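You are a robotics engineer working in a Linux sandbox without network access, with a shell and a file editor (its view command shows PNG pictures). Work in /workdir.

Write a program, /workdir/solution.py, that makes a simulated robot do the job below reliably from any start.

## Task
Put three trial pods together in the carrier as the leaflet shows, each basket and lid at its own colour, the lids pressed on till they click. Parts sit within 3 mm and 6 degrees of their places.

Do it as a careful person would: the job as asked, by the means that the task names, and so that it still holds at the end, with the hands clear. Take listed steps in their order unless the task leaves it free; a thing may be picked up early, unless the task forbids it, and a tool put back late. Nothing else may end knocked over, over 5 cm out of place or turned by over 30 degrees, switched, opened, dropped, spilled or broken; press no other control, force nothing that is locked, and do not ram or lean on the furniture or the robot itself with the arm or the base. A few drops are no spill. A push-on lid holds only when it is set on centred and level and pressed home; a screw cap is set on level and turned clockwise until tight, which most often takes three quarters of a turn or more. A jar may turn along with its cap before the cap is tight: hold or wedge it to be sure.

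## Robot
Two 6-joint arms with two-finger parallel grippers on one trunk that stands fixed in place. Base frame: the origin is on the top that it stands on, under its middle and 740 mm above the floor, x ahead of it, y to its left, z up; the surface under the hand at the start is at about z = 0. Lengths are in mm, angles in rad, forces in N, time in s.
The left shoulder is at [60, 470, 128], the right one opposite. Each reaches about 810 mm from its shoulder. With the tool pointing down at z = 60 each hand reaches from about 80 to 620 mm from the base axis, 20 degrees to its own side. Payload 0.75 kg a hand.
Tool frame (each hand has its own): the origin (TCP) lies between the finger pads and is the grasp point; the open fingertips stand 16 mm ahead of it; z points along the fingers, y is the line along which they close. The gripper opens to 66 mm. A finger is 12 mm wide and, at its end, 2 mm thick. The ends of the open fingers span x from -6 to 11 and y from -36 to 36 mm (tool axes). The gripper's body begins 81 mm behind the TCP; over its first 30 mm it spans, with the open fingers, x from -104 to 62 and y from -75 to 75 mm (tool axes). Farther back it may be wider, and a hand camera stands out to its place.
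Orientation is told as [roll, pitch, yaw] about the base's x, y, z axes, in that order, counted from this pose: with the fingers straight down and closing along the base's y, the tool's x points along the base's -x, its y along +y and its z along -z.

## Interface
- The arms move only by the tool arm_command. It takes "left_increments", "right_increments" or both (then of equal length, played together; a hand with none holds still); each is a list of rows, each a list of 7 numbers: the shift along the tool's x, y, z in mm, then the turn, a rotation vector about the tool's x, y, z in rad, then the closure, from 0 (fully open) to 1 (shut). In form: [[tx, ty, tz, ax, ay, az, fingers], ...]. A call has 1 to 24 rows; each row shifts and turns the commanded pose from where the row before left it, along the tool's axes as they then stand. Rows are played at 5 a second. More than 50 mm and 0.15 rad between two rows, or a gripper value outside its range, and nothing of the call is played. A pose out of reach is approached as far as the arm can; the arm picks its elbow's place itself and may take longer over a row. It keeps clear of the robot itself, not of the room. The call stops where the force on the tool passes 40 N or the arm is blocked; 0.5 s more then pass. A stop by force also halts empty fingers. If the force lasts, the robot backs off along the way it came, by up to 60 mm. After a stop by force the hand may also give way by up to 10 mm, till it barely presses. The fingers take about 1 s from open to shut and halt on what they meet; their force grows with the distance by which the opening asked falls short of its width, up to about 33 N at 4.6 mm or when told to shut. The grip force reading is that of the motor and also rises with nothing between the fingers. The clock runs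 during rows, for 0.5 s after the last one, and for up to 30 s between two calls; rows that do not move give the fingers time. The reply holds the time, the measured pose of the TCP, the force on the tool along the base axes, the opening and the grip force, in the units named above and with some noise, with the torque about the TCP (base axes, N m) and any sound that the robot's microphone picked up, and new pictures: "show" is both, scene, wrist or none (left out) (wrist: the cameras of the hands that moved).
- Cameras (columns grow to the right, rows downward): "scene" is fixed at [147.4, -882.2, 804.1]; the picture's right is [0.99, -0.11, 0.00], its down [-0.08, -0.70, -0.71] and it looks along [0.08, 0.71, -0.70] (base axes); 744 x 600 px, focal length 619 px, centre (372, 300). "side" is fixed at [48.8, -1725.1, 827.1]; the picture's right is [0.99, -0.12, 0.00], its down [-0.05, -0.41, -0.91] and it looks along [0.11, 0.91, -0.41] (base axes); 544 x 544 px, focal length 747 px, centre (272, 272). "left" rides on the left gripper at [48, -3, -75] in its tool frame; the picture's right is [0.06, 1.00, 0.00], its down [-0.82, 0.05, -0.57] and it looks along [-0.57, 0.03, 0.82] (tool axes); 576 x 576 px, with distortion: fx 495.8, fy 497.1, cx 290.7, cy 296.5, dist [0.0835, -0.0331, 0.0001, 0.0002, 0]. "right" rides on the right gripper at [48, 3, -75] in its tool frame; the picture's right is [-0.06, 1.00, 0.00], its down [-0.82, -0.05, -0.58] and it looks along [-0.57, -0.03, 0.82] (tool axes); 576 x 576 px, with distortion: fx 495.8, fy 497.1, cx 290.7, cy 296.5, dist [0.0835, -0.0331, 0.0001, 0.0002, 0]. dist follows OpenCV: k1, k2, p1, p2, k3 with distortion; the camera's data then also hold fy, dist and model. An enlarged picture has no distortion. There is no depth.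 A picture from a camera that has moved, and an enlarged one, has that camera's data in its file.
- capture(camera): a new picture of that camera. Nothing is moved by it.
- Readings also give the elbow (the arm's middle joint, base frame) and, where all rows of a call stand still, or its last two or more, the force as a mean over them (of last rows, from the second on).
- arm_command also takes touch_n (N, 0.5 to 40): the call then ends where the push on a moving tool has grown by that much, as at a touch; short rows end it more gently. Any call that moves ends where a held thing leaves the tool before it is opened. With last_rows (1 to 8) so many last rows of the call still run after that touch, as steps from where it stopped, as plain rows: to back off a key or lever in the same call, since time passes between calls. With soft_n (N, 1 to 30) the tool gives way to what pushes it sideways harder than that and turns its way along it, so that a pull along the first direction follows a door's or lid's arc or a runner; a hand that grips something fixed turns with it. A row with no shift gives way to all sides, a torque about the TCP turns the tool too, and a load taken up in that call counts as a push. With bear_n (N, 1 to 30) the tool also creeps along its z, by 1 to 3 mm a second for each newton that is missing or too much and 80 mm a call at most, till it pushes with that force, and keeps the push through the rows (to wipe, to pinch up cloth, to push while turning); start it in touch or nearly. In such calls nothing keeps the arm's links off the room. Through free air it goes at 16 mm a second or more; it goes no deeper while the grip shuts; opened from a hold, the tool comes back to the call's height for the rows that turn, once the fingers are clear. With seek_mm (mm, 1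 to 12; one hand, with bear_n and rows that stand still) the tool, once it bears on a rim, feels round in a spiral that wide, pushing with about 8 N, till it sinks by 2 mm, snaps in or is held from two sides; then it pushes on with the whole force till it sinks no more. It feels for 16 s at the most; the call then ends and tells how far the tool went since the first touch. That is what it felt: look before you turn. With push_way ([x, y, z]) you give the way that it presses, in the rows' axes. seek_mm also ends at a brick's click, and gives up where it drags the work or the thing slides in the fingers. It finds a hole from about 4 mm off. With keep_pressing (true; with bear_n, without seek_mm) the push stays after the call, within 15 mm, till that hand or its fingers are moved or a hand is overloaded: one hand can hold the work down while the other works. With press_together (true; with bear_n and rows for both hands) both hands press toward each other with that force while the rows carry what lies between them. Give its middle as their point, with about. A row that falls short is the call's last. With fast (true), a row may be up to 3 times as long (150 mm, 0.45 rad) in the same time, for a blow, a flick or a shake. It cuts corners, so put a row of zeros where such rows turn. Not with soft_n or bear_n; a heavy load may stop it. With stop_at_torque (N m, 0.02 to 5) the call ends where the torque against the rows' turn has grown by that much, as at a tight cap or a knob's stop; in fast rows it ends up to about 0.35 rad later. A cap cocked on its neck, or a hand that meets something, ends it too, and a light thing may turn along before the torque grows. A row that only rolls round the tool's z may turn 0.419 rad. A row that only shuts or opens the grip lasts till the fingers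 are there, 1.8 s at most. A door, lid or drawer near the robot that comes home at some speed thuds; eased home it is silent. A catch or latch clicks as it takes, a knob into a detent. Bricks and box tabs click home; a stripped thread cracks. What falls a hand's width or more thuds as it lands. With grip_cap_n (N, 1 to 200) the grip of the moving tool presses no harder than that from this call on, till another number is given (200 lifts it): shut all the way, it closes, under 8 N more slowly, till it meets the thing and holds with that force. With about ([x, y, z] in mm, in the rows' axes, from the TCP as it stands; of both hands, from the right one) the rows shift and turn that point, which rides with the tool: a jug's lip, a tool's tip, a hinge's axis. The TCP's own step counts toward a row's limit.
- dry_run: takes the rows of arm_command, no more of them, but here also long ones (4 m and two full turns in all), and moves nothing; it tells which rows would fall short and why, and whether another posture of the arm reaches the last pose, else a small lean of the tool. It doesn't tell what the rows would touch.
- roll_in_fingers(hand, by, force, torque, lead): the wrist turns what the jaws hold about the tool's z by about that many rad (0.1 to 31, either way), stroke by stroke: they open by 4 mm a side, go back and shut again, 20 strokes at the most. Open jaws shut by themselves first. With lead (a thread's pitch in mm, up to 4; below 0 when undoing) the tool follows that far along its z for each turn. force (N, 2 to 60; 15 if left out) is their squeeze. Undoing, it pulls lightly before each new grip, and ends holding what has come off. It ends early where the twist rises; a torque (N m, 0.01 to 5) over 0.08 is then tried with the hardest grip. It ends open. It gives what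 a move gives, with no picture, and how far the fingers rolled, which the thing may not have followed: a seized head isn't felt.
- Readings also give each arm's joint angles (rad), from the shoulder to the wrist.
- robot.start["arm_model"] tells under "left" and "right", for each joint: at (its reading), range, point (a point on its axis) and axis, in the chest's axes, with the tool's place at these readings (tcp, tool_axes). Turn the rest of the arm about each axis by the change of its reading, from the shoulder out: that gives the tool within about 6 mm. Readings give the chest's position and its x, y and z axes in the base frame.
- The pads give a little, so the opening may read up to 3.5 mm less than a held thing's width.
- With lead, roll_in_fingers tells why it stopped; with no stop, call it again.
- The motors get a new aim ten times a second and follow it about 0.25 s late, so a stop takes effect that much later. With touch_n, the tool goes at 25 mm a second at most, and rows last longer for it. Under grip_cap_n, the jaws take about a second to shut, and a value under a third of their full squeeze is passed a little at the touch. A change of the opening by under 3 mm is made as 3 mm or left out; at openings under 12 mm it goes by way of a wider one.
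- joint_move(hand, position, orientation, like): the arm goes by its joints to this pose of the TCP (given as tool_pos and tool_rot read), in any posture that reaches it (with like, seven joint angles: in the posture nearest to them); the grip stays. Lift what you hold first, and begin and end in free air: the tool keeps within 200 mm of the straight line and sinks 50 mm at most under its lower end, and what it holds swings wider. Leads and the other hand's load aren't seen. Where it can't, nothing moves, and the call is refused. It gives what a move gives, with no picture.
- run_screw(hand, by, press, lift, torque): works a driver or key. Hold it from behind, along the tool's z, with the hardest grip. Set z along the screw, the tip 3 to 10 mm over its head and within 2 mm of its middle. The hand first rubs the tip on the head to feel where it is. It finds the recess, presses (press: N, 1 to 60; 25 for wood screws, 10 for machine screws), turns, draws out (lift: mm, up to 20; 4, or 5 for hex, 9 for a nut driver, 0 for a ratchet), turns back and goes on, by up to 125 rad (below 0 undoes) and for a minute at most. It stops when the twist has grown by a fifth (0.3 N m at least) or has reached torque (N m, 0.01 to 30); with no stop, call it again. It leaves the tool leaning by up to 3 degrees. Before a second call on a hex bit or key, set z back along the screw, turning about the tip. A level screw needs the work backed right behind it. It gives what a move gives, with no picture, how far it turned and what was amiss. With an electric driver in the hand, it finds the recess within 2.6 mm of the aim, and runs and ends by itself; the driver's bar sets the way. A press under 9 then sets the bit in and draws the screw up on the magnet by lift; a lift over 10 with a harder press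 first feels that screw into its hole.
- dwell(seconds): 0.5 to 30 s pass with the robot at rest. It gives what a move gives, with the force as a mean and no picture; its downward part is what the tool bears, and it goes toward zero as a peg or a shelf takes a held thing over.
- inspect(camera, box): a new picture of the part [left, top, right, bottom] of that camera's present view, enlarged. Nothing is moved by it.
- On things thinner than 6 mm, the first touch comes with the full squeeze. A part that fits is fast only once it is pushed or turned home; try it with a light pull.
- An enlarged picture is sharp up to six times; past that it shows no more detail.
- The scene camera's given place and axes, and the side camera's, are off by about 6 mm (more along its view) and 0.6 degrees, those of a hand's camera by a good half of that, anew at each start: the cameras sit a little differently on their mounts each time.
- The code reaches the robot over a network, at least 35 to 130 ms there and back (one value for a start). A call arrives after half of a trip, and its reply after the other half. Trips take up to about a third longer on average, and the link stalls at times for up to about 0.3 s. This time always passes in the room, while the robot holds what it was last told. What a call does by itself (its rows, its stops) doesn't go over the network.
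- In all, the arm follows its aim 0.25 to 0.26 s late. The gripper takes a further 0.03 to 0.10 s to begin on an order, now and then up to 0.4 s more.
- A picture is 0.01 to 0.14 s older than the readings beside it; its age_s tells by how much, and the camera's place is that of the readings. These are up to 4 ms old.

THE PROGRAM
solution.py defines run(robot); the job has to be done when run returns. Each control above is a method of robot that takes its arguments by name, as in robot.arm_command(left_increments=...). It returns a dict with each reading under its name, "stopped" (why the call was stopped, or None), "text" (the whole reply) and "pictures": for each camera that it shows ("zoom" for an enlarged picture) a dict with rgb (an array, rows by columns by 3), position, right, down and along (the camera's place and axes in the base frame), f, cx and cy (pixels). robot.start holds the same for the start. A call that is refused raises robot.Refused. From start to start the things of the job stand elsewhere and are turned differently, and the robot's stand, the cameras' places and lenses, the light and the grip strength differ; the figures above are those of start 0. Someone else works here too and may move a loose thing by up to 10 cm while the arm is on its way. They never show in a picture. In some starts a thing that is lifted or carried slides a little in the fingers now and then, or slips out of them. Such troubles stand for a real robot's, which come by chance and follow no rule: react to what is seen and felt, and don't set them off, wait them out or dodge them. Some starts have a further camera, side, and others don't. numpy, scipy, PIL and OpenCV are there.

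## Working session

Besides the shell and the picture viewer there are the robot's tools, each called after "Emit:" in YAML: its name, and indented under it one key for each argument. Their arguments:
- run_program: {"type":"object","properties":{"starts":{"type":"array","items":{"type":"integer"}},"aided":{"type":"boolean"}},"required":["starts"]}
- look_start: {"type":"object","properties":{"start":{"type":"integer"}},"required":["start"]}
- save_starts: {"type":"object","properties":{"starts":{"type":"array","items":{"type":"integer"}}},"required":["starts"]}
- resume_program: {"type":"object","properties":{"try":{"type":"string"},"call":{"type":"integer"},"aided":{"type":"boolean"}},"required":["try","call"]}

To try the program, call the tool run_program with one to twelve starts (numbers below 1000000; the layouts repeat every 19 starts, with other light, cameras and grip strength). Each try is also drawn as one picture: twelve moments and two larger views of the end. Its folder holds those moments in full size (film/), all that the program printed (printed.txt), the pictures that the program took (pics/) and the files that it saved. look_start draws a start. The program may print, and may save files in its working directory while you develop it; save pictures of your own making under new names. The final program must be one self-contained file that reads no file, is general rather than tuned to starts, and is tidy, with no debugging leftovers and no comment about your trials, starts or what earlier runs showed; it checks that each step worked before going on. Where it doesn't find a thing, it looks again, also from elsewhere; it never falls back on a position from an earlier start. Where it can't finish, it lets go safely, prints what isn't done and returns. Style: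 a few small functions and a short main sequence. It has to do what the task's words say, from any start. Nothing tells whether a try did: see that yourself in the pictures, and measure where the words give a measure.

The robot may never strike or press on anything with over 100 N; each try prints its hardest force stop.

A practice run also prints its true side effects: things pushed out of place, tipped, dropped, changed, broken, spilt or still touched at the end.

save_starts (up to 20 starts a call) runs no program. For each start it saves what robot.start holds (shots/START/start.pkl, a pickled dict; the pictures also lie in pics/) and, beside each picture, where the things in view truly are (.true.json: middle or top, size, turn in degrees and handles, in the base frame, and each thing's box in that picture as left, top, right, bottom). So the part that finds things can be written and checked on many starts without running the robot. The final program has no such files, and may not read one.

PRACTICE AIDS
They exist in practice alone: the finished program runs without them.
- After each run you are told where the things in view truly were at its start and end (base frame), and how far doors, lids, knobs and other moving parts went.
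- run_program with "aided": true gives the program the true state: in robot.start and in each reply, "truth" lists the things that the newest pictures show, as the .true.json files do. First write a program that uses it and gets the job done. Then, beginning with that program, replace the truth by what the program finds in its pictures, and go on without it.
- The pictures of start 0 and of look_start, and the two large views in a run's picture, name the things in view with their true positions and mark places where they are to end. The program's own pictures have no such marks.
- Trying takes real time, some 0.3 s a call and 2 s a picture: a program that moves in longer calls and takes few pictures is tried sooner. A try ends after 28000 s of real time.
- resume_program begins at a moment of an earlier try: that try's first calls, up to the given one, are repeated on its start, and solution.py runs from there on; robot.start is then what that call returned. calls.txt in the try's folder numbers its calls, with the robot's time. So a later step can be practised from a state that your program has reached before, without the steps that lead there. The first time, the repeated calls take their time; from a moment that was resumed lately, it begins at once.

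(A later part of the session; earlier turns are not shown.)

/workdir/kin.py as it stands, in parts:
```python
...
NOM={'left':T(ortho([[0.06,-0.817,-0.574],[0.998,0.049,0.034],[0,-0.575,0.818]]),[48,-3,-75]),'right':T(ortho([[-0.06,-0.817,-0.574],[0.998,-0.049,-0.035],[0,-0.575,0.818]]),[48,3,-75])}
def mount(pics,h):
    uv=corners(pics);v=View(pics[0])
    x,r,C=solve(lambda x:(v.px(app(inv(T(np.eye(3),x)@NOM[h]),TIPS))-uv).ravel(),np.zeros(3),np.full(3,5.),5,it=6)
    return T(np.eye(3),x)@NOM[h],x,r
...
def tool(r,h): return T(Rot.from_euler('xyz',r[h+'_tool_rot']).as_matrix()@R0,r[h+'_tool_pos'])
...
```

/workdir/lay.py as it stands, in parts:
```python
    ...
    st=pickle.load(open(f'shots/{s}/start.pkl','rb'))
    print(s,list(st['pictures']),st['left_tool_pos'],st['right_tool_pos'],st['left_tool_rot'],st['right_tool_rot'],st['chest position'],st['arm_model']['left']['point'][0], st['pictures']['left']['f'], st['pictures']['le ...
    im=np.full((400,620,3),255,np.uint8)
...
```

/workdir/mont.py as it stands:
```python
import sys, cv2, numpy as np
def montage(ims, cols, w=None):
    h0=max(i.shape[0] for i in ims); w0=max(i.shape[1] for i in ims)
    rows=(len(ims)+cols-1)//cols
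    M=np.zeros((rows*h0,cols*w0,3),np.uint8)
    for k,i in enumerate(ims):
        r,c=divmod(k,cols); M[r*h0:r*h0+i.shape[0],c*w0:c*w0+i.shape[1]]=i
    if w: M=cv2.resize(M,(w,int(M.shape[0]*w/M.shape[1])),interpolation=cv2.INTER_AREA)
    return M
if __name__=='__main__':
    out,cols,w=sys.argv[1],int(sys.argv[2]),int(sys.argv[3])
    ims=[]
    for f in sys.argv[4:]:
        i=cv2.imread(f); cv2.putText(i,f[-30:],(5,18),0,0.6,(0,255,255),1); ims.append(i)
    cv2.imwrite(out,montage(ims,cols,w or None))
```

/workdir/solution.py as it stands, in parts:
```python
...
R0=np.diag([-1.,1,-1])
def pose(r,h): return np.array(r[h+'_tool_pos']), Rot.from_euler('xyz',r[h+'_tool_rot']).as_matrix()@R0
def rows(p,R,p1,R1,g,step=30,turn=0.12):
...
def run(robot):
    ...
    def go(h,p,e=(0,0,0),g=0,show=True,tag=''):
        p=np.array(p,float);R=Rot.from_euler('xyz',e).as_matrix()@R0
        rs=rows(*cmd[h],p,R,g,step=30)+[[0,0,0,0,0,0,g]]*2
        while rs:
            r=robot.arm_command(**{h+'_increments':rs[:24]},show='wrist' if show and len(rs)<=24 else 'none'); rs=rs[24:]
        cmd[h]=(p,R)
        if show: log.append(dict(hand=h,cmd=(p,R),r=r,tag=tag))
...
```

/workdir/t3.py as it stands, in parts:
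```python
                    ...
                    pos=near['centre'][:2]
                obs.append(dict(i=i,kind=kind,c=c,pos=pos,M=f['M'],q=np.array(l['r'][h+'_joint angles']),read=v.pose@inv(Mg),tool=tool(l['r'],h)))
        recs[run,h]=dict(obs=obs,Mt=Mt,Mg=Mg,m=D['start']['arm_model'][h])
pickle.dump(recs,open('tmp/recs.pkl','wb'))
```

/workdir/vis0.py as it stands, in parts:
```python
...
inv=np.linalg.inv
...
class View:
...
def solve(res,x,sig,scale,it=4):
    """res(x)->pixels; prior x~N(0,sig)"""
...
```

View /workdir/tmp/a.png

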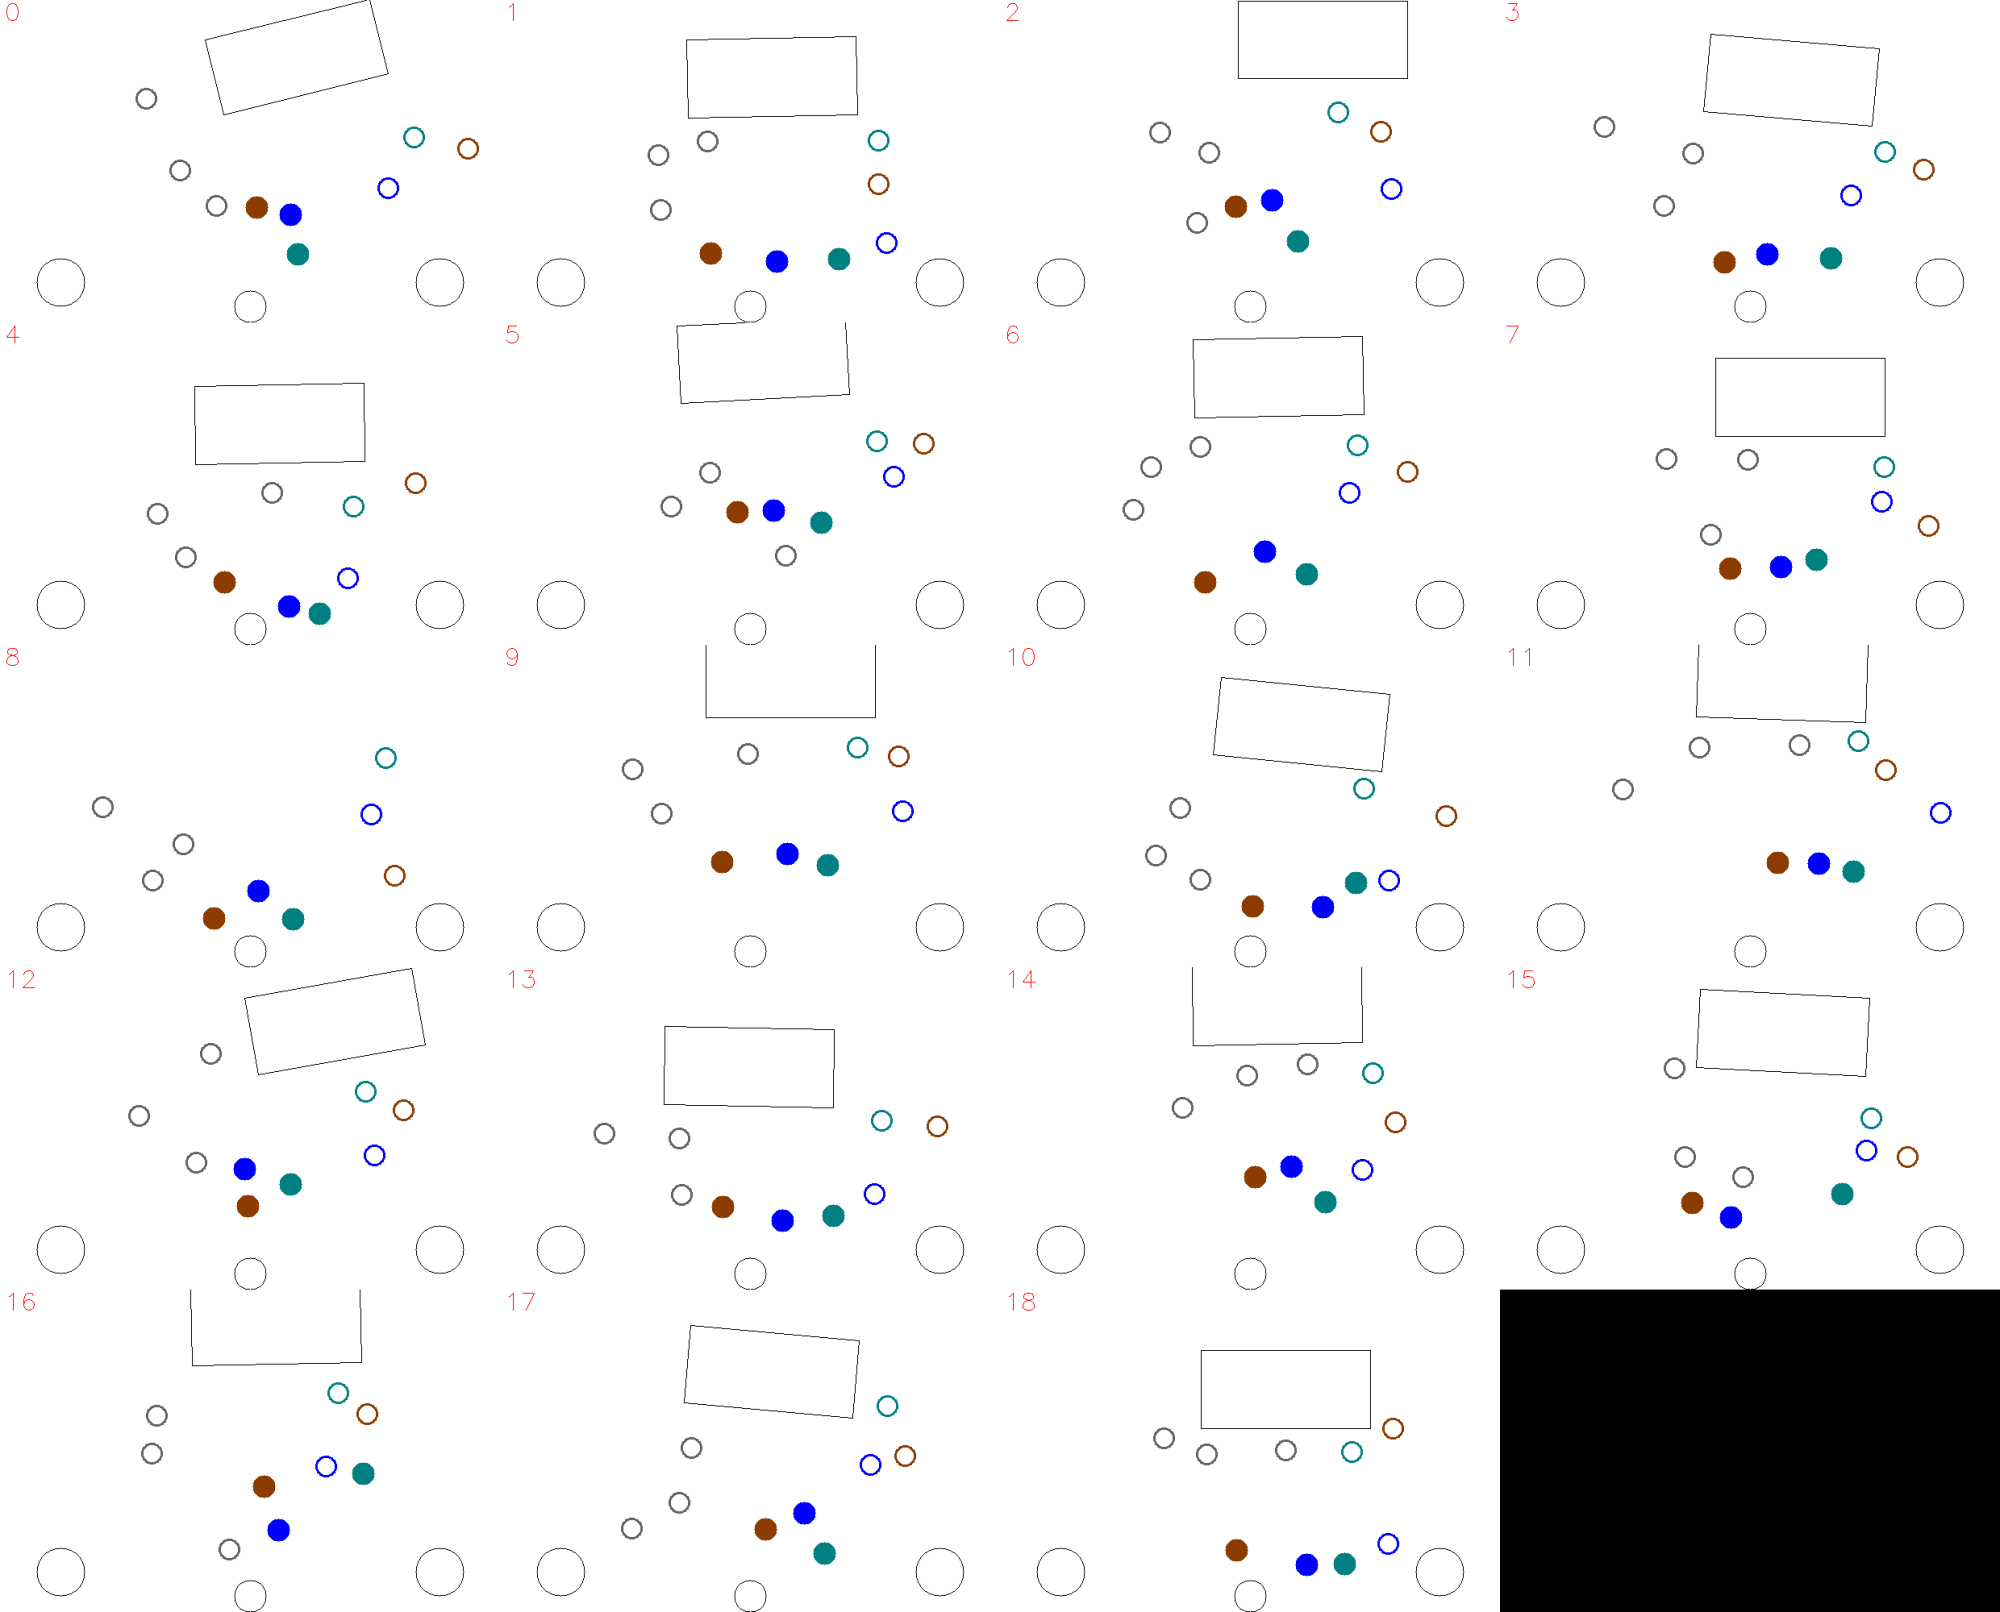

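```bash
cd /workdir; python mont.py tmp/b.png 3 1728 runs/006_start11/pics/004_right.png runs/006_start11/pics/040_right.png runs/006_start11/pics/041_right.png; python - <<'E'
import pickle
from vis0 import *
from kin import tool,NOM
for s in range(0,19,3):
    st=pickle.load(open(f'shots/{s}/start.pkl','rb'))
    for h in ('left','right'):
        M=inv(tool(st,h))@View(st['pictures'][h]).pose
        print(s,h,M[:3,3],np.degrees(Rot.from_matrix(M[:3,:3]@NOM[h][:3,:3].T).as_rotvec()))
E
grep -i -A3 dry runs/00[1-3]*/calls.txt | head -20; grep -i "reach\|body" runs/00[1-3]*/printed.txt | cut -c1-500| head
```

```text
0 left [ 48.43  -4.19 -74.87] [ 0.05  0.12 -0.03]
0 right [ 47.69   2.18 -75.27] [-0.01  0.06 -0.02]
3 left [ 47.09  -2.47 -74.47] [-0.1   0.02  0.02]
3 right [ 47.86   3.44 -74.93] [-0.07 -0.06  0.1 ]
6 left [ 46.99  -1.96 -74.57] [-0.02  0.05 -0.03]
6 right [ 47.94   3.88 -75.69] [-0.05  0.07 -0.15]
9 left [ 46.39  -2.64 -74.68] [-0.1   0.11  0.  ]
9 right [ 47.36   3.63 -75.53] [-0.03  0.13 -0.02]
12 left [ 46.76  -3.04 -74.72] [ 0.04 -0.04 -0.11]
12 right [ 47.52   3.24 -74.93] [ 0.11 -0.04 -0.1 ]
15 left [ 49.14  -2.12 -74.84] [-0.07  0.07  0.04]
15 right [ 48.88   2.4  -75.2 ] [-0.11 -0.01  0.02]
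18 left [ 48.82  -3.65 -74.68] [ 0.04 -0.02 -0.02]
18 right [ 47.82   1.92 -75.  ] [-0.02 -0.04 -0.02]
runs/003_start8/calls.txt:15 2.1 s dry_run
runs/003_start8/calls.txt:16 2.2 s dry_run
runs/003_start8/calls.txt:17 2.3 s dry_run
runs/003_start8/calls.txt:18 2.4 s dry_run
runs/003_start8/calls.txt:19 2.5 s dry_run
runs/003_start8/calls.txt:20 2.6 s dry_run
runs/003_start8/calls.txt:21 2.8 s dry_run
runs/003_start8/calls.txt:22 2.9 s dry_run
runs/003_start8/calls.txt:23 3.0 s dry_run
runs/003_start8/calls.txt:24 3.1 s dry_run
runs/003_start8/calls.txt:25 3.2 s dry_run
runs/003_start8/calls.txt:26 3.3 s dry_run
runs/003_start8/calls.txt:27 3.4 s dry_run
runs/003_start8/calls.txt:28 3.5 s dry_run
runs/003_start8/calls.txt:29 3.6 s dry_run
runs/003_start8/calls.txt:30 3.7 s dry_run
runs/003_start8/calls.txt:31 3.9 s dry_run
runs/003_start8/calls.txt:32 4.0 s dry_run
runs/003_start8/calls.txt:33 4.1 s dry_run
runs/003_start8/calls.txt:34 4.2 s dry_run
runs/003_start8/printed.txt:right [400.   0.  60.] 580 every row is in reach
runs/003_start8/printed.txt:right [400.  30.  60.] 605 right hand would fall short: row 1 (row 1: the arm is stretched; short by 22.0 mm and 0.0 rad; no clear posture reaches the last pose from here; it does with the tool turned by [0.524, 0.0, 0.0] rad about the base axes)
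runs/003_start8/printed.txt:right [420.  50.  60.] 632 right hand would fall short: row 1 (row 1: the arm is stretched; short by 58.0 mm and 0.0 rad; no clear posture reaches the last pose from here; it does with the tool turned by [0.367, -0.367, 0.0] rad about the base axes)
runs/003_start8/printed.txt:right [450.  50.  60.] 650 right hand would fall short: row 1 (row 1: the arm is stretched; short by 82.0 mm and 0.0 rad; no clear posture reaches the last pose from here)
runs/003_start8/printed.txt:right [ 500. -100.   60.] 575 every row is in reach
runs/003_start8/printed.txt:right [ 550. -100.   60.] 614 right hand would fall short: row 1 (row 1: the arm is stretched; short by 35.0 mm and 0.0 rad; no clear posture reaches the last pose from here; it does with the tool turned by [0.367, -0.367, 0.0] rad about the base axes)
runs/003_start8/printed.txt:right [ 50. -50.  60.] 420 right hand would fall short: row 1 (row 1: the arm would meet the robot's body; short by 10.0 mm and 0.0 rad; no clear posture reaches the last pose from here; it does with the tool turned by [0.192, 0.192, 0.0] rad about the base axes)
runs/003_start8/printed.txt:right [  50. -100.   60.] 370 every row is in reach
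runs/003_start8/printed.txt:right [   0. -100.   60.] 375 every row is in reach
runs/003_start8/printed.txt:right [ 150. -350.   60.] 150 right hand would fall short: row 1 (row 1: the arm would meet the robot's body; short by 22.0 mm and 0.0 rad; no clear posture reaches the last pose from here; it does with the tool turned by [-0.524, 0.0, 0.0] rad about the base axes)
```

View /workdir/tmp/b.png

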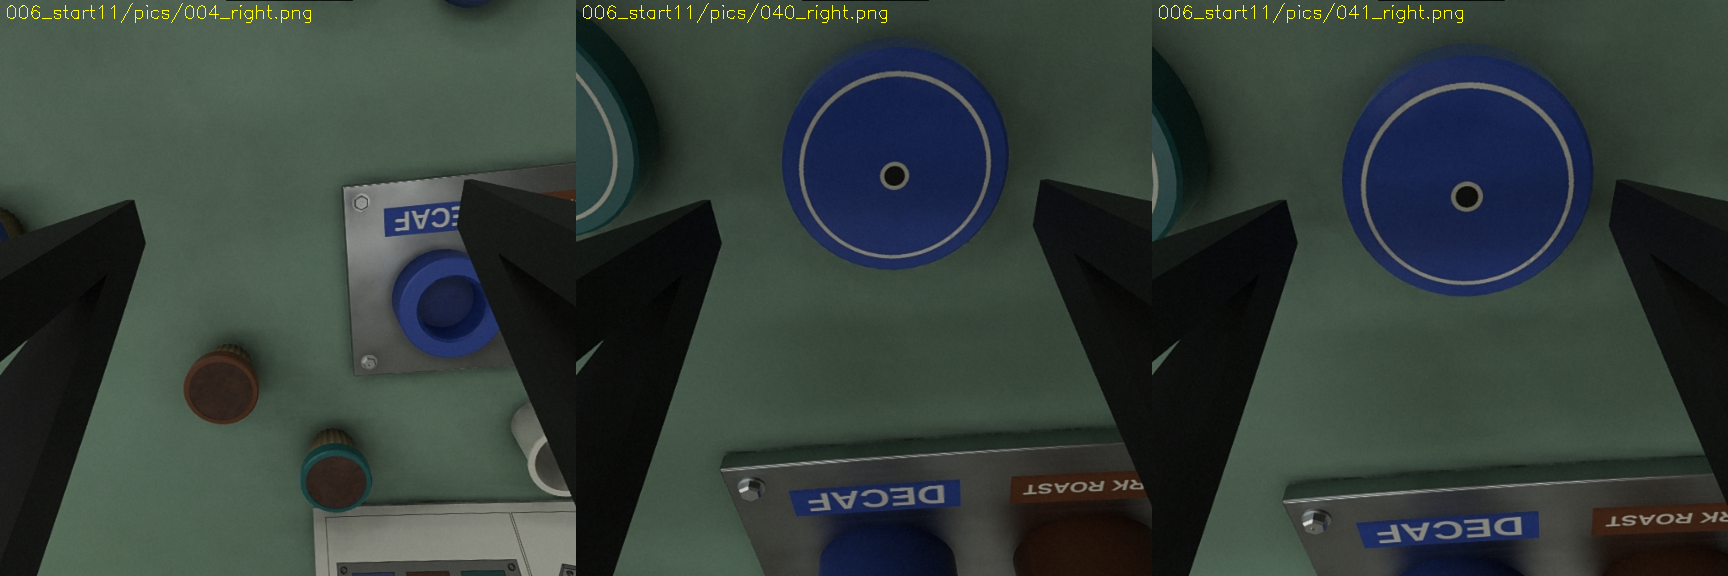

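```bash
mkdir -p /workdir/src; cd /workdir/src; cat > a_geo.py <<'E'
"""Puts three pods together in the carrier: cups, then baskets, then lids pressed till they click.

Lengths are in mm and angles in rad; a pose is a 4 x 4 matrix in the base frame.
"""
from collections import namedtuple
from itertools import product

import cv2
import numpy as np
from numpy.linalg import inv, norm
from scipy.ndimage import gaussian_filter1d, maximum_filter
from scipy.optimize import least_squares
from scipy.spatial.transform import Rotation

COLOURS = ('blue', 'brown', 'teal')

# grip: height on the part at which it is taken; bite: how far the fingertips reach past that;
# seat: height of its foot in the finished pod; rims: (radius, top, bottom, kind of edge).
Shape = namedtuple('Shape', 'radius height grip bite seat rims')
SHAPES = {
    'socket': Shape(32, 34, 0, 0, 0, [(31.7, 33.6, 8.3, 'fade'), (20.3, 31.9, 31.9, 'brighten')]),
    'cup': Shape(25, 45, 44, 10, 14, [(25.15, 45, 44.5, 'darken'), (21.2, 45, 45, 'brighten')]),
    'basket': Shape(24, 41, 37, 5, 27, [(23.5, 40.4, 32, 'fade'), (20, 41, 41, 'tint')]),
    'lid': Shape(28, 16, 10, 6, 57, [(22.5, 16, 16, 'line'), (27.3, 14.7, 0.7, 'fade'), (2.95, 16, 16, 'line')]),
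}
OPENING, TIP, WRIST, REACH = 66, 16, 200, 582
DOWN = np.diag([-1.0, 1, -1, 1])


class Trouble(Exception):
    """A step that did not work."""


# ---------------------------------------------------------------- geometry

def frame(shift=(0, 0, 0), turn=(0, 0, 0)):
    pose = np.eye(4)
    pose[:3, :3], pose[:3, 3] = Rotation.from_rotvec(turn).as_matrix(), shift
    return pose


def split(pose):
    return pose[:3, 3].copy(), Rotation.from_matrix(pose[:3, :3]).as_rotvec()


def carry(pose, points):
    return np.asarray(points) @ pose[:3, :3].T + pose[:3, 3]


def raised(pose, by):
    return frame((0, 0, by)) @ pose


def pointing(point, yaw, lean):
    """The tool at the point, facing along yaw, its fingers leaning that way from straight down."""
    return frame(point, (0, 0, yaw)) @ frame(turn=(0, -lean, 0)) @ DOWN


def between(start, goal, stride=30, swing=0.12):
    """Evenly spaced poses on the straight way to the goal."""
    shift, turn = split(inv(start) @ goal)
    steps = int(max(norm(shift) / stride, norm(turn) / swing)) + 1
    return [start @ frame(shift * k / steps, turn * k / steps) for k in range(1, steps + 1)]


def finger(side, opening, length=60):
    """Points on the outline of one finger, in the tool frame."""
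    return np.array([(x * (6 + 0.25 * d), side * (opening / 2 + y * (2 + 0.4 * d)), TIP - d)
                     for d in range(0, length + 1, 10) for x in (-1, 0, 1) for y in (0, 1)])


HULL = np.vstack([finger(-1, OPENING), finger(1, OPENING),
                  list(product(np.linspace(-104, 62, 6), np.linspace(-75, 75, 5), [-81]))])


def fit(misfit, spread, scale, start=None, rounds=4):
    """Robust least squares for unknowns that lie within about their spread of zero."""
    spread = np.asarray(spread, float)
    x = np.zeros(len(spread)) if start is None else start.copy()
    for _ in range(rounds):
        r = misfit(x)
        slope = np.stack([(misfit(x + 1e-4 * d) - r) / 1e-4 for d in np.diag(spread)], 1)
        weighted = slope.T / (1 + (r / scale) ** 2)
        x -= spread * np.linalg.solve(weighted @ slope + np.eye(len(x)), weighted @ r + x / spread)
    return x


E
cat > b_vis.py <<'E'
# ---------------------------------------------------------------- pictures

def ramp(value, zero, one):
    return np.clip((value - zero) / (one - zero), 0, 1).astype(np.float32)


def sample(image, pixels):
    return cv2.remap(image, pixels.astype(np.float32), None, cv2.INTER_LINEAR)


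class View:
    """A hand camera's picture, with what is needed to tell where it was taken."""

    def __init__(self, arm, picture):
        self.arm, self.state, self.opening = arm, arm.state(), arm.read('gripper_width')
        self.focal = np.array([picture['f'], picture.get('fy', picture['f'])])
        self.centre = np.array([picture['cx'], picture['cy']]) - 0.5
        self.bend = picture.get('dist', (0, 0))
        rgb = picture['rgb'].astype(np.float32)
        log = np.log(cv2.GaussianBlur(rgb, (0, 0), 1.2) + 4)
        self.green, cool = log[..., 1] - (log[..., 0] + log[..., 2]) / 2, log[..., 2] - log[..., 0]
        table = (abs(self.green - 0.195) < 0.075) & (abs(cool) < 0.25) & (log[..., 1] > 3.9)
        cast = float(np.median(cool[table])) if table.mean() > 0.03 else 0.0
        self.cool, self.light = cool - cast, rgb.mean(2)
        self.tint = rgb[..., 2] - rgb[..., 0] * np.float32(np.exp(cast))
        self.clear = np.ones_like(self.light)
        for side in (-1, 1):
            outline = self.pixels(carry(inv(arm.mount), finger(side, self.opening)))
            outline = cv2.convexHull(outline.astype(np.int32))
            cv2.fillPoly(self.clear, [outline], 0)
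            cv2.polylines(self.clear, [outline], True, 0, 36)

    def pose(self):
        return self.arm.camera(self.state)

    def pixels(self, points):
        ray = points[..., :2] / np.maximum(points[..., 2:], 1)
        r2 = np.minimum((ray ** 2).sum(-1, keepdims=True), 1.2)
        return self.centre + self.focal * ray * (1 + self.bend[0] * r2 + self.bend[1] * r2 ** 2)

    def from_above(self, grid):
        """For each surface, how far the picture shows it at the points of a level grid."""
        camera = self.pose()
        pixels = self.pixels(carry(inv(camera), grid))
        offset = grid - camera[:3, 3]
        seen = sample(self.clear, pixels) * (norm(offset[..., :2], axis=-1) < -1.7 * offset[..., 2])
        green, cool, light = (sample(channel, pixels) for channel in (self.green, self.cool, self.light))
        cold, plain = ramp(cool, 0.15, 0.35), ramp(abs(cool + 0.04), 0.35, 0.22)
        maps = dict(teal=cold * ramp(green, 0.02, 0.12), blue=cold * ramp(green, 0.1, 0),
                    brown=ramp(cool, -0.2, -0.35) * ramp(green, 0.12, 0.04), light=np.log(light + 4),
                    table=plain * ramp(green, 0.09, 0.13), grey=plain * ramp(green, 0.13, 0.09), seen=1)
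        return {name: seen * share for name, share in maps.items()}


def level_grid(centre, half, step, z):
    span = np.arange(-half, half, step)
    return np.stack(np.meshgrid(centre[0] + span, centre[1] + span, [z], indexing='ij'), -1)[:, :, 0]


def likeness(kind, colour, ring):
    """How well the rings round each point of a view from above match such a part."""
    if kind == 'cup':
        rim = ring('light', 21, 25) - np.maximum(ring('light', 14, 19), ring('light', 27, 31))
        signs, spill = [ring('grey', 0, 24), ring('table', 27, 33) + 0.35, rim * 5], ring('grey', 26, 30)
    elif kind == 'basket':
        collar = ring(colour, 20.5, 24)
        signs = [ring('brown', 0, 18), ring('brown', 0, 3.2), collar + 0.2, ring('table', 26, 32) + 0.35]
        spill = ring(colour, 25, 29) + 1 - collar
    elif kind == 'lid':
        signs = [ring(colour, 6, 20), ring(colour, 20, 27) + 0.25, 1.3 - ring(colour, 0, 3.2)]
        spill = ring(colour, 29, 34)
    else:
        hollow = ring('light', 23, 31) - ring('light', 15, 20)
        signs, spill = [ring(colour, 23, 32), ring('grey', 35, 42) + 0.4, hollow * 8], ring(colour, 34, 40)
    return np.minimum.reduce(signs) - 0.3 * spill


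def candidates(view, kind, step=1.5):
    """Colours and places at which a part of this kind may be standing."""
    camera, height = view.pose(), SHAPES[kind].height
    drop = camera[2, 3] - height
    grid = level_grid(camera[:2, 3] + 1.2 * drop * camera[:2, 2], 1.2 * drop, step, height)
    maps, radius = view.from_above(grid), step * np.hypot(*np.mgrid[-28:29, -28:29])

    def share(name, inner, outer):
        kernel = ((radius >= inner) & (radius < outer)).astype(np.float32)
        return cv2.filter2D(maps[name], -1, kernel / kernel.sum(), borderType=cv2.BORDER_CONSTANT)

    def ring(name, inner, outer):
        return share(name, inner, outer) / np.maximum(share('seen', inner, outer), 0.05)

    in_view = share('seen', 0, 28) > 0.6
    for colour in [None] if kind == 'cup' else COLOURS:
        score = cv2.GaussianBlur(likeness(kind, colour, ring) * in_view, (0, 0), 1)
        for point in grid[(score == maximum_filter(score, 25)) & (score > 0.4)]:
            yield colour, point[:2]


def trace(view, rim, colour, pose, reach):
    """Follows one rim of a part whose pose in the camera frame is roughly known.

    Returns the rim's points, their pixels, the normals there, and how many points were in view.
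    """
    radius, top, bottom, edge = rim
    angle = np.linspace(0, 2 * np.pi, 72 if radius > 5 else 18, endpoint=False)
    outward = np.c_[np.cos(angle), np.sin(angle), 0 * angle]
    points = outward * radius
    points[:, 2] = np.where(outward @ inv(pose)[:3, 3] > radius, bottom, top)
    pixels = view.pixels(carry(pose, points))
    along = view.pixels(carry(pose, points + 0.01 * np.cross((0, 0, 1), outward))) - pixels
    along /= norm(along, axis=1, keepdims=True)
    normal = np.c_[-along[:, 1], along[:, 0]]
    steps = np.arange(-reach - 4, reach + 4.1, 0.5)
    line = pixels[:, None] + steps[:, None] * normal[:, None]
    channel = view.tint * (-1 if colour == 'brown' else 1) if edge in ('tint', 'fade') else view.light
    profile = sum(sample(channel, line + aside * along[:, None]) for aside in (-1.5, 0, 1.5)) / 3
    if edge == 'line':
        strength = -8 * gaussian_filter1d(profile, 3, order=2)
    else:
        strength = (2 if edge in ('tint', 'brighten') else -2) * gaussian_filter1d(profile, 2, order=1)
    best = (strength * np.exp(-0.5 * (steps / reach) ** 2))[:, 8:-8].argmax(1) + 8
    before, peak, after = (strength[np.arange(len(best)), best + k] for k in (-1, 0, 1))
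    offset = steps[best] + 0.25 * np.clip((before - after) / np.minimum(before - 2 * peak + after, -1e-6), -2, 2)
    found = pixels + offset[:, None] * normal
    in_view = (sample(view.clear, np.stack([pixels, found])) > 0.99).all(0)
    good = in_view & (peak > 1.5) & (1.05 * peak >= np.maximum(before, after))
    return points[good], found[good], normal[good], in_view.sum()


def measure(view, kind, colour, guess, doubt=6, tilt=0.06):
    """The pose of a part's foot in the camera frame and the share of its rims that agree with it."""
    shape, x = SHAPES[kind], np.zeros(5)
    top, foot = guess @ frame((0, 0, shape.height)), frame((0, 0, -shape.height))

    def posed(x):
        return top @ frame(x[:3], (*x[3:], 0)) @ foot

    def misfit(x):
        return ((view.pixels(carry(posed(x), points)) - found) * normals).sum(1)

    for reach in np.geomspace(max(doubt * view.focal[0] / norm(top[:3, 3]), 6), 2, 5):
        *traces, in_view = zip(*(trace(view, rim, colour, posed(x), reach) for rim in shape.rims))
        points, found, normals = map(np.concatenate, traces)
        if len(points) < 25:
            return guess, 0.0
        x = fit(misfit, (20, 20, 15, tilt, tilt), reach / 4, x)
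    return posed(x), (abs(misfit(x)) < 0.5 + 80 / norm(top[:3, 3])).sum() / max(sum(in_view), 80)


def fingertips(views):
    """Pixels of the four corners of the open fingertips: what stays dark in all the views."""
    bright = np.percentile([cv2.GaussianBlur(view.light, (0, 0), 0.7) for view in views], 75, axis=0)
    corners = []
    for inward, left, rim in ((1, 0, np.s_[170:, :40]), (-1, 340, np.s_[170:, -40:])):
        patch = bright[120:330, left:left + 236]
        dark, light = np.percentile(patch, [15, 70])
        labels = cv2.connectedComponents((patch < dark + 0.35 * (light - dark)).astype(np.uint8))[1]
        blob = np.argwhere(labels == np.bincount(labels[rim].ravel())[1:].argmax() + 1)[:, ::-1] + (left, 120)
        for way in ((inward, -1.5), (inward, 0.05)):
            corners.append(blob[blob @ way >= (blob @ way).max() - 0.6].mean(0))
    return np.array(corners)


E
cat > c_arm.py <<'E'
# ---------------------------------------------------------------- arms

class Arm:
    """One arm, steered by where its tool truly is rather than by where the motors read it."""

    # Likely size of the joints' zero errors, the tool's offset and the camera's turn on its mount.
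    DOUBT = np.array([0.01, 0.01, 0, 0.01, 0.04, 0.04, 0.04, 8, 5, 2, 0.006, 0.006, 0.006]) + 1e-9

    def __init__(self, robot, side):
        self.robot, self.side, self.reply = robot, side, robot.start
        self.model = robot.start['arm_model'][side]
        self.chest = np.array(robot.start['chest position'])
        self.shoulder = self.chest + self.model['point'][1]
        self.error, self.closure = np.zeros(len(self.DOUBT)), 0.0
        picture, camera = robot.start['pictures'][side], np.eye(4)
        camera[:3] = np.transpose([picture[key] for key in ('right', 'down', 'along', 'position')])
        self.mount = inv(self.reading()) @ frame(*split(camera))

    def read(self, name):
        return self.reply[f'{self.side}_{name}']

    def reading(self):
        return frame(self.read('tool_pos'), Rotation.from_euler('xyz', self.read('tool_rot')).as_rotvec()) @ DOWN

    def state(self):
        """The tool's pose as read, and the direction of and a point on each joint's axis."""
        chain, axes, points = frame(self.chest), [], []
        angles = np.subtract(self.read('joint angles'), self.model['at'])
        for axis, point, angle in zip(np.array(self.model['axis']), np.array(self.model['point']), angles):
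            axes.append(chain[:3, :3] @ axis)
            points.append(carry(chain, point))
            chain = chain @ frame(point, axis * angle) @ frame(-point)
        return self.reading(), np.array(axes), np.array(points)

    def tool(self, state=None, error=None):
        reading, axes, points = state or self.state()
        error = self.error if error is None else error
        turns = Rotation.from_rotvec(axes * error[:7, None]).as_matrix()
        pose = reading @ frame(error[7:10])
        for turn, point in zip(turns[::-1], points[::-1]):
            pose[:3] = turn @ pose[:3]
            pose[:3, 3] += point - turn @ point
        return pose

    def camera(self, state, error=None):
        error = self.error if error is None else error
        return self.tool(state, error) @ self.mount @ frame(turn=error[10:])

    def find_mount(self, views):
        """Corrects the camera's place on the hand by where it sees the fingertips."""
        tips, corners = [(x, y * OPENING / 2, TIP) for y in (-1, 1) for x in (5, -5)], fingertips(views)
        shift = fit(lambda x: (views[0].pixels(carry(inv(frame(x) @ self.mount), tips)) - corners).ravel(),
                    (4, 4, 4), 5, rounds=8)
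        self.mount = frame(shift) @ self.mount

    def outward(self, point):
        return np.arctan2(*(np.asarray(point)[:2] - self.shoulder[:2])[::-1])

    def around(self, swing, radius, z, lean):
        """A pose at this radius from the shoulder, swung from straight ahead toward the other arm."""
        yaw = -np.sign(self.shoulder[1]) * swing
        return pointing((*(self.shoulder[:2] + radius * np.array([np.cos(yaw), np.sin(yaw)])), z), yaw, lean)

    def reaches(self, pose):
        return norm(carry(pose, (0, 0, -WRIST)) - self.shoulder) < REACH

    def rows(self, poses):
        """Rows that lead through these true poses."""
        skew = inv(self.tool()) @ self.reading()
        poses = [self.reading()] + [pose @ skew for pose in poses]
        return [[*np.concatenate(split(inv(a) @ b)).tolist(), self.closure] for a, b in zip(poses, poses[1:])]

    def allows(self, poses):
        return 'every row is in reach' in self.robot.dry_run(**{self.side + '_increments': self.rows(poses)})['text']

    def play(self, rows, **options):
        self.reply = self.robot.arm_command(**{self.side + '_increments': rows}, show='none', **options)
        return self.reply

    def step(self, poses):
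        if self.play(self.rows(poses))['stopped']:
            raise Trouble(f"the {self.side} arm stopped: {self.reply['stopped']}")

    def move(self, goal):
        """Goes straight to the goal, making up for the arm's sag on the way."""
        for _ in range(12):
            poses = between(self.tool(), goal)
            self.step(poses[:6])
            if len(poses) <= 6 and norm(self.tool()[:3, 3] - goal[:3, 3]) < 12:
                return
        raise Trouble(f'the {self.side} arm does not get to {goal[:3, 3].round()}')

    def settle(self, goal, within, slack):
        """Edges on till the tool is within that far of the goal sideways and slack in height."""
        for _ in range(12):
            off = goal[:3, 3] - self.tool()[:3, 3]
            if norm(off[:2]) < within and abs(off[2]) < slack and norm(split(inv(self.tool()) @ goal)[1]) < 0.02:
                return True
            self.step(between(self.tool(), goal, 15))
        return False

    def grip(self, opening, **options):
        self.closure = 1 - opening / OPENING
        self.play([[0] * 6 + [self.closure]] * 3, **options)
        return self.read('gripper_width')

    def look(self):
        return View(self, self.robot.capture(camera=self.side)['pictures'][self.side])


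E
cat > d_world.py <<'E'
# ---------------------------------------------------------------- the bench

Sighting = namedtuple('Sighting', 'arm state pose kind foot quality')


def located(sighting, error=None):
    """A sighting's place on the level of its top, its pose, and its distance from the camera."""
    camera, height = sighting.arm.camera(sighting.state, error), SHAPES[sighting.kind].height
    pose = camera @ sighting.pose
    ray = carry(pose, (0, 0, height)) - camera[:3, 3]
    return (camera[:3, 3] + ray * (sighting.foot + height - camera[2, 3]) / ray[2])[:2], pose, norm(ray)


class Part:
    """A part or a socket, with the sightings of it since it was last moved."""

    def __init__(self, kind, colour, place):
        self.kind, self.colour, self.shape = kind, colour, SHAPES[kind]
        self.place, self.foot, self.sightings = place, 0.0, []

    def __str__(self):
        return f'{self.colour or "empty"} {self.kind}'

    def spot(self, arm=None):
        """Where it stands, going by the closest look, and by one of this arm's if there is any."""
        if not self.sightings:
            return self.place
        return located(min(self.sightings, key=lambda s: (s.arm is not arm, norm(s.pose[:3, 3]))))[0]


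class Bench:
    """All that is known of the things on the table."""

    def __init__(self, robot):
        self.arms = [Arm(robot, side) for side in ('right', 'left')]
        self.parts, self.groups, self.leaflet = [], [], None

    def calibrate(self):
        """Finds the arms' errors that make all sightings of a thing agree, upright and at its height."""
        groups = [group for group in self.groups if group]

        def misfit(x):
            errors, out = dict(zip(self.arms, x.reshape(2, -1))), []
            for group in groups:
                places, poses, ranges = map(np.array, zip(*(located(s, errors[s.arm]) for s in group)))
                noise = (0.15 + 0.0012 * ranges) * [2.5 if s.kind == 'socket' else 1 for s in group]
                apart = places - np.average(places, 0, noise ** -2)
                rise = poses[:, 2, 3] - [s.foot for s in group]
                out.append(np.c_[apart, rise / 3, poses[:, :2, 2] * 20] / noise[:, None])
            return np.concatenate(out).ravel()

        x = np.concatenate([arm.error for arm in self.arms])
        for scale in (2, 2) if x.any() else (30, 10, 4, 2, 2):
            x = fit(misfit, np.tile(Arm.DOUBT, 2), scale, x, rounds=1)
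        for arm, error in zip(self.arms, x.reshape(2, -1)):
            arm.error = error

    def sight(self, view, kind, colour, place, foot=0.0, give=5):
        """A sighting of such a part standing at about this place, or None."""
        pose, quality = measure(view, kind, colour, inv(view.pose()) @ frame((*place, foot)))
        sighting = Sighting(view.arm, view.state, pose, kind, foot, quality)
        _, pose, distance = located(sighting)
        if quality > (0.45 if kind == 'socket' else 0.65) and abs(pose[2, 3] - foot) < give + 0.015 * distance:
            return sighting

    def discover(self, view, kinds, give=5):
        found = ((colour, self.sight(view, kind, colour, place, give=give))
                 for kind in kinds for colour, place in candidates(view, kind))
        return [(colour, sighting) for colour, sighting in found if sighting]

    def gather(self, found, gap):
        """Takes sightings that lie closer than the gap for one part."""
        self.parts = []
        for colour, sighting in found:
            place = located(sighting)[0]
            same = [part for part in self.parts
                    if (part.kind, part.colour) == (sighting.kind, colour) and norm(part.spot() - place) < gap]
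            if not same:
                same = [Part(sighting.kind, colour, place)]
                self.parts += same
            same[0].sightings.append(sighting)
        self.groups = [part.sightings for part in self.parts]

    def moved(self, part, place, foot):
        part.place, part.foot, part.sightings = place, foot, []
        self.groups.append(part.sightings)

    def check(self, view, part):
        """Looks for a part where it should be, and notes what was seen."""
        sighting = self.sight(view, part.kind, part.colour, part.spot(view.arm), part.foot)
        if sighting:
            if norm(located(sighting)[0] - part.spot(view.arm)) > 4:
                self.moved(part, None, part.foot)
            part.sightings.append(sighting)
            self.calibrate()
        return sighting

    def find_leaflet(self, views, step=5):
        """The pose of the middle of the leaflet's front edge, x pointing away from the robot."""
        grid = level_grid((500, 0), 600, step, 0)
        maps = [view.from_above(grid) for view in views]
        table = np.max([m['table'] for m in maps], 0)
        paper = np.max([m['grey'] * (m['light'] > 4.2) for m in maps], 0) * (1 - table)
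        best, (x, y) = 0, step * np.mgrid[-55:56, -55:56]
        for yaw in np.arange(-0.6, 0.6, 0.03):
            deep, aside = x * np.cos(yaw) + y * np.sin(yaw), abs(y * np.cos(yaw) - x * np.sin(yaw))
            board = ((deep > 0) & (deep < 120) & (aside < 210)).astype(np.float32)
            border = ((deep > -30) & (deep < 120) & (aside < 240)) - board
            score = cv2.filter2D(paper - 2 * table, -1, board) + cv2.filter2D(table, -1, border)
            score[grid[..., 0] < 250] = 0
            if score.max() > best:
                best, self.leaflet = score.max(), frame(grid.reshape(-1, 3)[score.argmax()], (0, 0, yaw))

    def clearance(self, points, but=()):
        """About how near these points come to the leaflet, the carrier or any other part."""
        gaps = [100]
        if self.leaflet is not None:
            deep, aside, z = carry(inv(self.leaflet), points).T
            gaps.append(np.maximum.reduce([abs(aside) - 210, 0.45 * z - 0.89 * deep, z - 265]).min())
        for part in self.parts:
            away = points[:, :2] - part.spot()
            if part.kind == 'socket':
                gaps.append(np.maximum.reduce([abs(away[:, 0] + 12) - 65, abs(away[:, 1]) - 55, points[:, 2] - 8]).min())
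            if part not in but:
                above = points[:, 2] - part.foot - part.shape.height
                gaps.append(np.maximum(norm(away, axis=1) - part.shape.radius, above).min())
        return min(gaps)


E
cat > e_task.py <<'E'
# ---------------------------------------------------------------- the job

SURVEY = [(swing, 200, 260, -0.35) for swing in (0.1, 0.6, 1.1, 1.55)] + \
         [(swing, 400, 280, 0.0) for swing in (1.4, 1.05, 0.7, 0.35, 0.0)]
PARK = (0.0, 250, 260, 0.0)


def survey(bench):
    views = []
    for arm in bench.arms:
        arm.move(arm.around(*PARK))
    for arm in bench.arms:
        for station in SURVEY:
            arm.move(arm.around(*station))
            views.append(arm.look())
        arm.move(arm.around(*PARK))
        arm.find_mount(views[-len(SURVEY):])
    found = [f for view in views for f in bench.discover(view, SHAPES, give=25)]
    for gap in (45, 8):
        bench.gather(found, gap)
        bench.calibrate()
    bench.find_leaflet(views)
    return views


E
cd ..; cat > dev.py <<'E'


# ---- development wrapper
import pickle as _pickle, time as _time, traceback as _tb
np.set_printoptions(precision=1, suppress=True, linewidth=200)
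class _Spy:
    def __init__(s, robot): s.r=robot; s.start=robot.start; s.Refused=robot.Refused; s.log=[]
    def __getattr__(s, name):
        def call(**k):
            try: r=getattr(s.r,name)(**k)
            except s.r.Refused as e:
                s.log.append((name,k,str(e))); raise
            s.log.append((name,k,r)); return r
        return call
_run=run
def run(robot):
    spy=_Spy(robot); globals()['SPY']=spy
    try: _run(spy)
    except Exception: print(_tb.format_exc()[-1500:])
    finally:
        def pack(r):
            if isinstance(r,dict) and r.get('pictures'):
                r=dict(r); r['pictures']={c:{**p,'rgb':cv2.imencode('.png',p['rgb'])[1]} for c,p in r['pictures'].items()}
            return r
        if not getattr(robot,'offline',0):
            _pickle.dump(dict(start=pack(robot.start),log=[(n,k,pack(r)) for n,k,r in spy.log]),open('log.pkl','wb'))
E
cat > build.sh <<'E'
#!/bin/bash
# build.sh [extra.py] : dev build ; build.sh final : clean build
cd /workdir
if [ "$1" = final ]; then cat src/*.py > solution.py; else cat src/*.py $1 dev.py > solution.py; fi
cat src/*.py > core.py
python -m py_compile solution.py
E
chmod +x build.sh
cat > x1.py <<'E'
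def run(robot):
    import time
    bench=Bench(robot); t=time.process_time()
    views=survey(bench)
    print('cpu',time.process_time()-t)
    for p in bench.parts: print(p,p.spot(),len(p.sightings),np.round([s.quality for s in p.sightings],2))
    for a in bench.arms: print(a.side,np.degrees(a.error[:7]),a.error[7:10],np.degrees(a.error[10:]),a.mount[:3,3])
    print(split(bench.leaflet))
E
./build.sh x1.py
```

```text
(no output)
```

Emit:
run_program:
  starts: [0,12]
  aided: true

```text
start 0: the program ran to its end; ended at 44 s after 44 calls; force stops 0; side effects: none; picture: runs/007_start0/film.png
truly, at the start (base frame, mm): empty pod cup middle [249.0, 83.0, 22.0], turned -6.0 degrees; teal filter basket middle [420.0, -407.0, 21.0], turned 126.0 degrees; empty pod cup middle [337.0, 173.0, 22.0], turned -41.0 degrees; brown filter basket middle [392.0, -541.0, 21.0], turned -172.0 degrees; empty pod cup middle [515.0, 258.0, 22.0], turned 177.0 degrees; blue filter basket middle [294.0, -342.0, 21.0], turned 45.0 degrees; teal pod lid middle [129.0, -118.0, 8.0], turned 9.0 degrees; brown pod lid middle [245.0, -17.0, 8.0], turned 9.0 degrees; blue pod lid middle [227.0, -101.0, 8.0], turned 156.0 degrees; pod leaflet middle [619.0, -116.0, 133.0], turned -76.0 degrees
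truly, at the end (base frame, mm): empty pod cup middle [249.0, 83.0, 22.0], turned -6.0 degrees; teal filter basket middle [420.0, -407.0, 21.0], turned 126.0 degrees; empty pod cup middle [337.0, 173.0, 22.0], turned -41.0 degrees; brown filter basket middle [392.0, -541.0, 21.0], turned -172.0 degrees; empty pod cup middle [515.0, 258.0, 22.0], turned 177.0 degrees; blue filter basket middle [294.0, -342.0, 21.0], turned 45.0 degrees; teal pod lid middle [129.0, -118.0, 8.0], turned 9.0 degrees; brown pod lid middle [245.0, -17.0, 8.0], turned 9.0 degrees; blue pod lid middle [227.0, -101.0, 8.0], turned 156.0 degrees
cpu 23.315947862999998
brown basket [ 388.4 -538.3] 1 [0.8]
teal basket [ 415.3 -404.8] 1 [1.]
blue socket [ 404.1 -188.4] 5 [0.9 0.9 0.8 0.9 0.8]
blue basket [ 290.  -340.2] 1 [1.]
blue lid [ 221.3 -100. ] 4 [1.  0.9 1.  0.9]
teal lid [ 124.5 -116.7] 3 [0.9 0.9 0.9]
empty cup [243.   84.1] 4 [1. 1. 1. 1.]
empty cup [331.4 174.3] 6 [1. 1. 1. 1. 1. 1.]
brown lid [239.4 -16.2] 4 [0.9 0.9 0.9 0.9]
teal socket [403.9  -8.8] 2 [0.9 0.8]
empty cup [507.2 259.3] 2 [1. 1.]
brown basket [238.8 -27.7] 1 [0.8]
brown socket [404.1 -98.6] 2 [0.8 0.7]
brown basket [229.6  -5.8] 1 [0.7]
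brown basket [238.4  -2.3] 1 [0.7]
right [-0.1 -0.   0.   0.3  1.4  0.1  0.5] [3.8 0.3 1.5] [ 0. -0.  0.] [ 45.9   1.7 -75.7]
left [-0.6  0.   0.   0.2  1.8  1.2 -0.6] [4.2 0.9 0.6] [ 0.  -0.1 -0. ] [ 46.6  -8.3 -75.7]
(array([ 790., -555.,    0.]), array([0., 0., 0.]))

start 12: the program ran to its end; ended at 46 s after 45 calls; force stops 0; side effects: none; picture: runs/007_start12/film.png
truly, at the start (base frame, mm): empty pod cup middle [275.0, 133.0, 22.0], turned -78.0 degrees; teal filter basket middle [451.0, -286.0, 21.0], turned -9.0 degrees; empty pod cup middle [545.0, 97.0, 22.0], turned -33.0 degrees; brown filter basket middle [406.0, -380.0, 21.0], turned 124.0 degrees; empty pod cup middle [392.0, 275.0, 22.0], turned 3.0 degrees; blue filter basket middle [294.0, -308.0, 21.0], turned 6.0 degrees; teal pod lid middle [221.0, -101.0, 8.0], turned 113.0 degrees; brown pod lid middle [167.0, 5.0, 8.0], turned 161.0 degrees; blue pod lid middle [260.0, 14.0, 8.0], turned -11.0 degrees; pod leaflet middle [625.0, -211.0, 133.0], turned -80.0 degrees
truly, at the end (base frame, mm): empty pod cup middle [275.0, 133.0, 22.0], turned -78.0 degrees; teal filter basket middle [451.0, -286.0, 21.0], turned -9.0 degrees; empty pod cup middle [545.0, 97.0, 22.0], turned -33.0 degrees; brown filter basket middle [406.0, -380.0, 21.0], turned 124.0 degrees; empty pod cup middle [392.0, 275.0, 22.0], turned 3.0 degrees; blue filter basket middle [294.0, -308.0, 21.0], turned 6.0 degrees; teal pod lid middle [221.0, -101.0, 8.0], turned 113.0 degrees; brown pod lid middle [167.0, 5.0, 8.0], turned 161.0 degrees; blue pod lid middle [260.0, 14.0, 8.0], turned -11.0 degrees; pod leaflet middle [625.0, -211.0, 133.0], turned -80.0 degrees
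cpu 23.161995993
brown basket [ 409.7 -386.5] 2 [0.9 0.7]
blue socket [ 415.3 -197.3] 4 [0.9 0.8 0.8 0.8]
blue basket [ 297.4 -314. ] 2 [1.  0.7]
teal basket [ 454.5 -293.7] 3 [1.  0.9 1. ]
brown lid [176.5   2.6] 8 [1.  1.  0.9 1.  1.  1.  0.9 0.9]
teal lid [ 229.  -104.7] 4 [0.9 0.9 1.  1. ]
brown basket [167.7 -20. ] 1 [0.7]
empty cup [285.9 128. ] 3 [1. 1. 1.]
empty cup [404.8 267.6] 3 [1. 1. 1.]
brown basket [172.4  -7.4] 1 [0.8]
blue lid [269.6   8.8] 5 [0.9 0.9 1.  1.  0.9]
brown socket [ 417.1 -107. ] 3 [0.8 0.8 0.7]
teal socket [419.5 -16.7] 2 [0.8 0.8]
empty cup [555.5  87.1] 3 [1. 1. 1.]
brown basket [181.9 -10.3] 1 [0.7]
brown basket [171.6  10.6] 1 [0.8]
brown basket [181.6  13.3] 1 [0.8]
right [-0.8 -0.3  0.   0.1  0.  -0.3 -1. ] [ 2.5 -2.2  0.4] [-0. -0. -0.] [ 41.6   3.5 -70. ]
left [ 0.8 -0.1  0.  -0.1  0.5 -4.5  0.4] [ 2.5 -0.9  0.3] [-0.1 -0.1 -0.1] [ 43.3  -2.2 -77.1]
(array([810., 205.,   0.]), array([ 0.,  0., -0.]))
```

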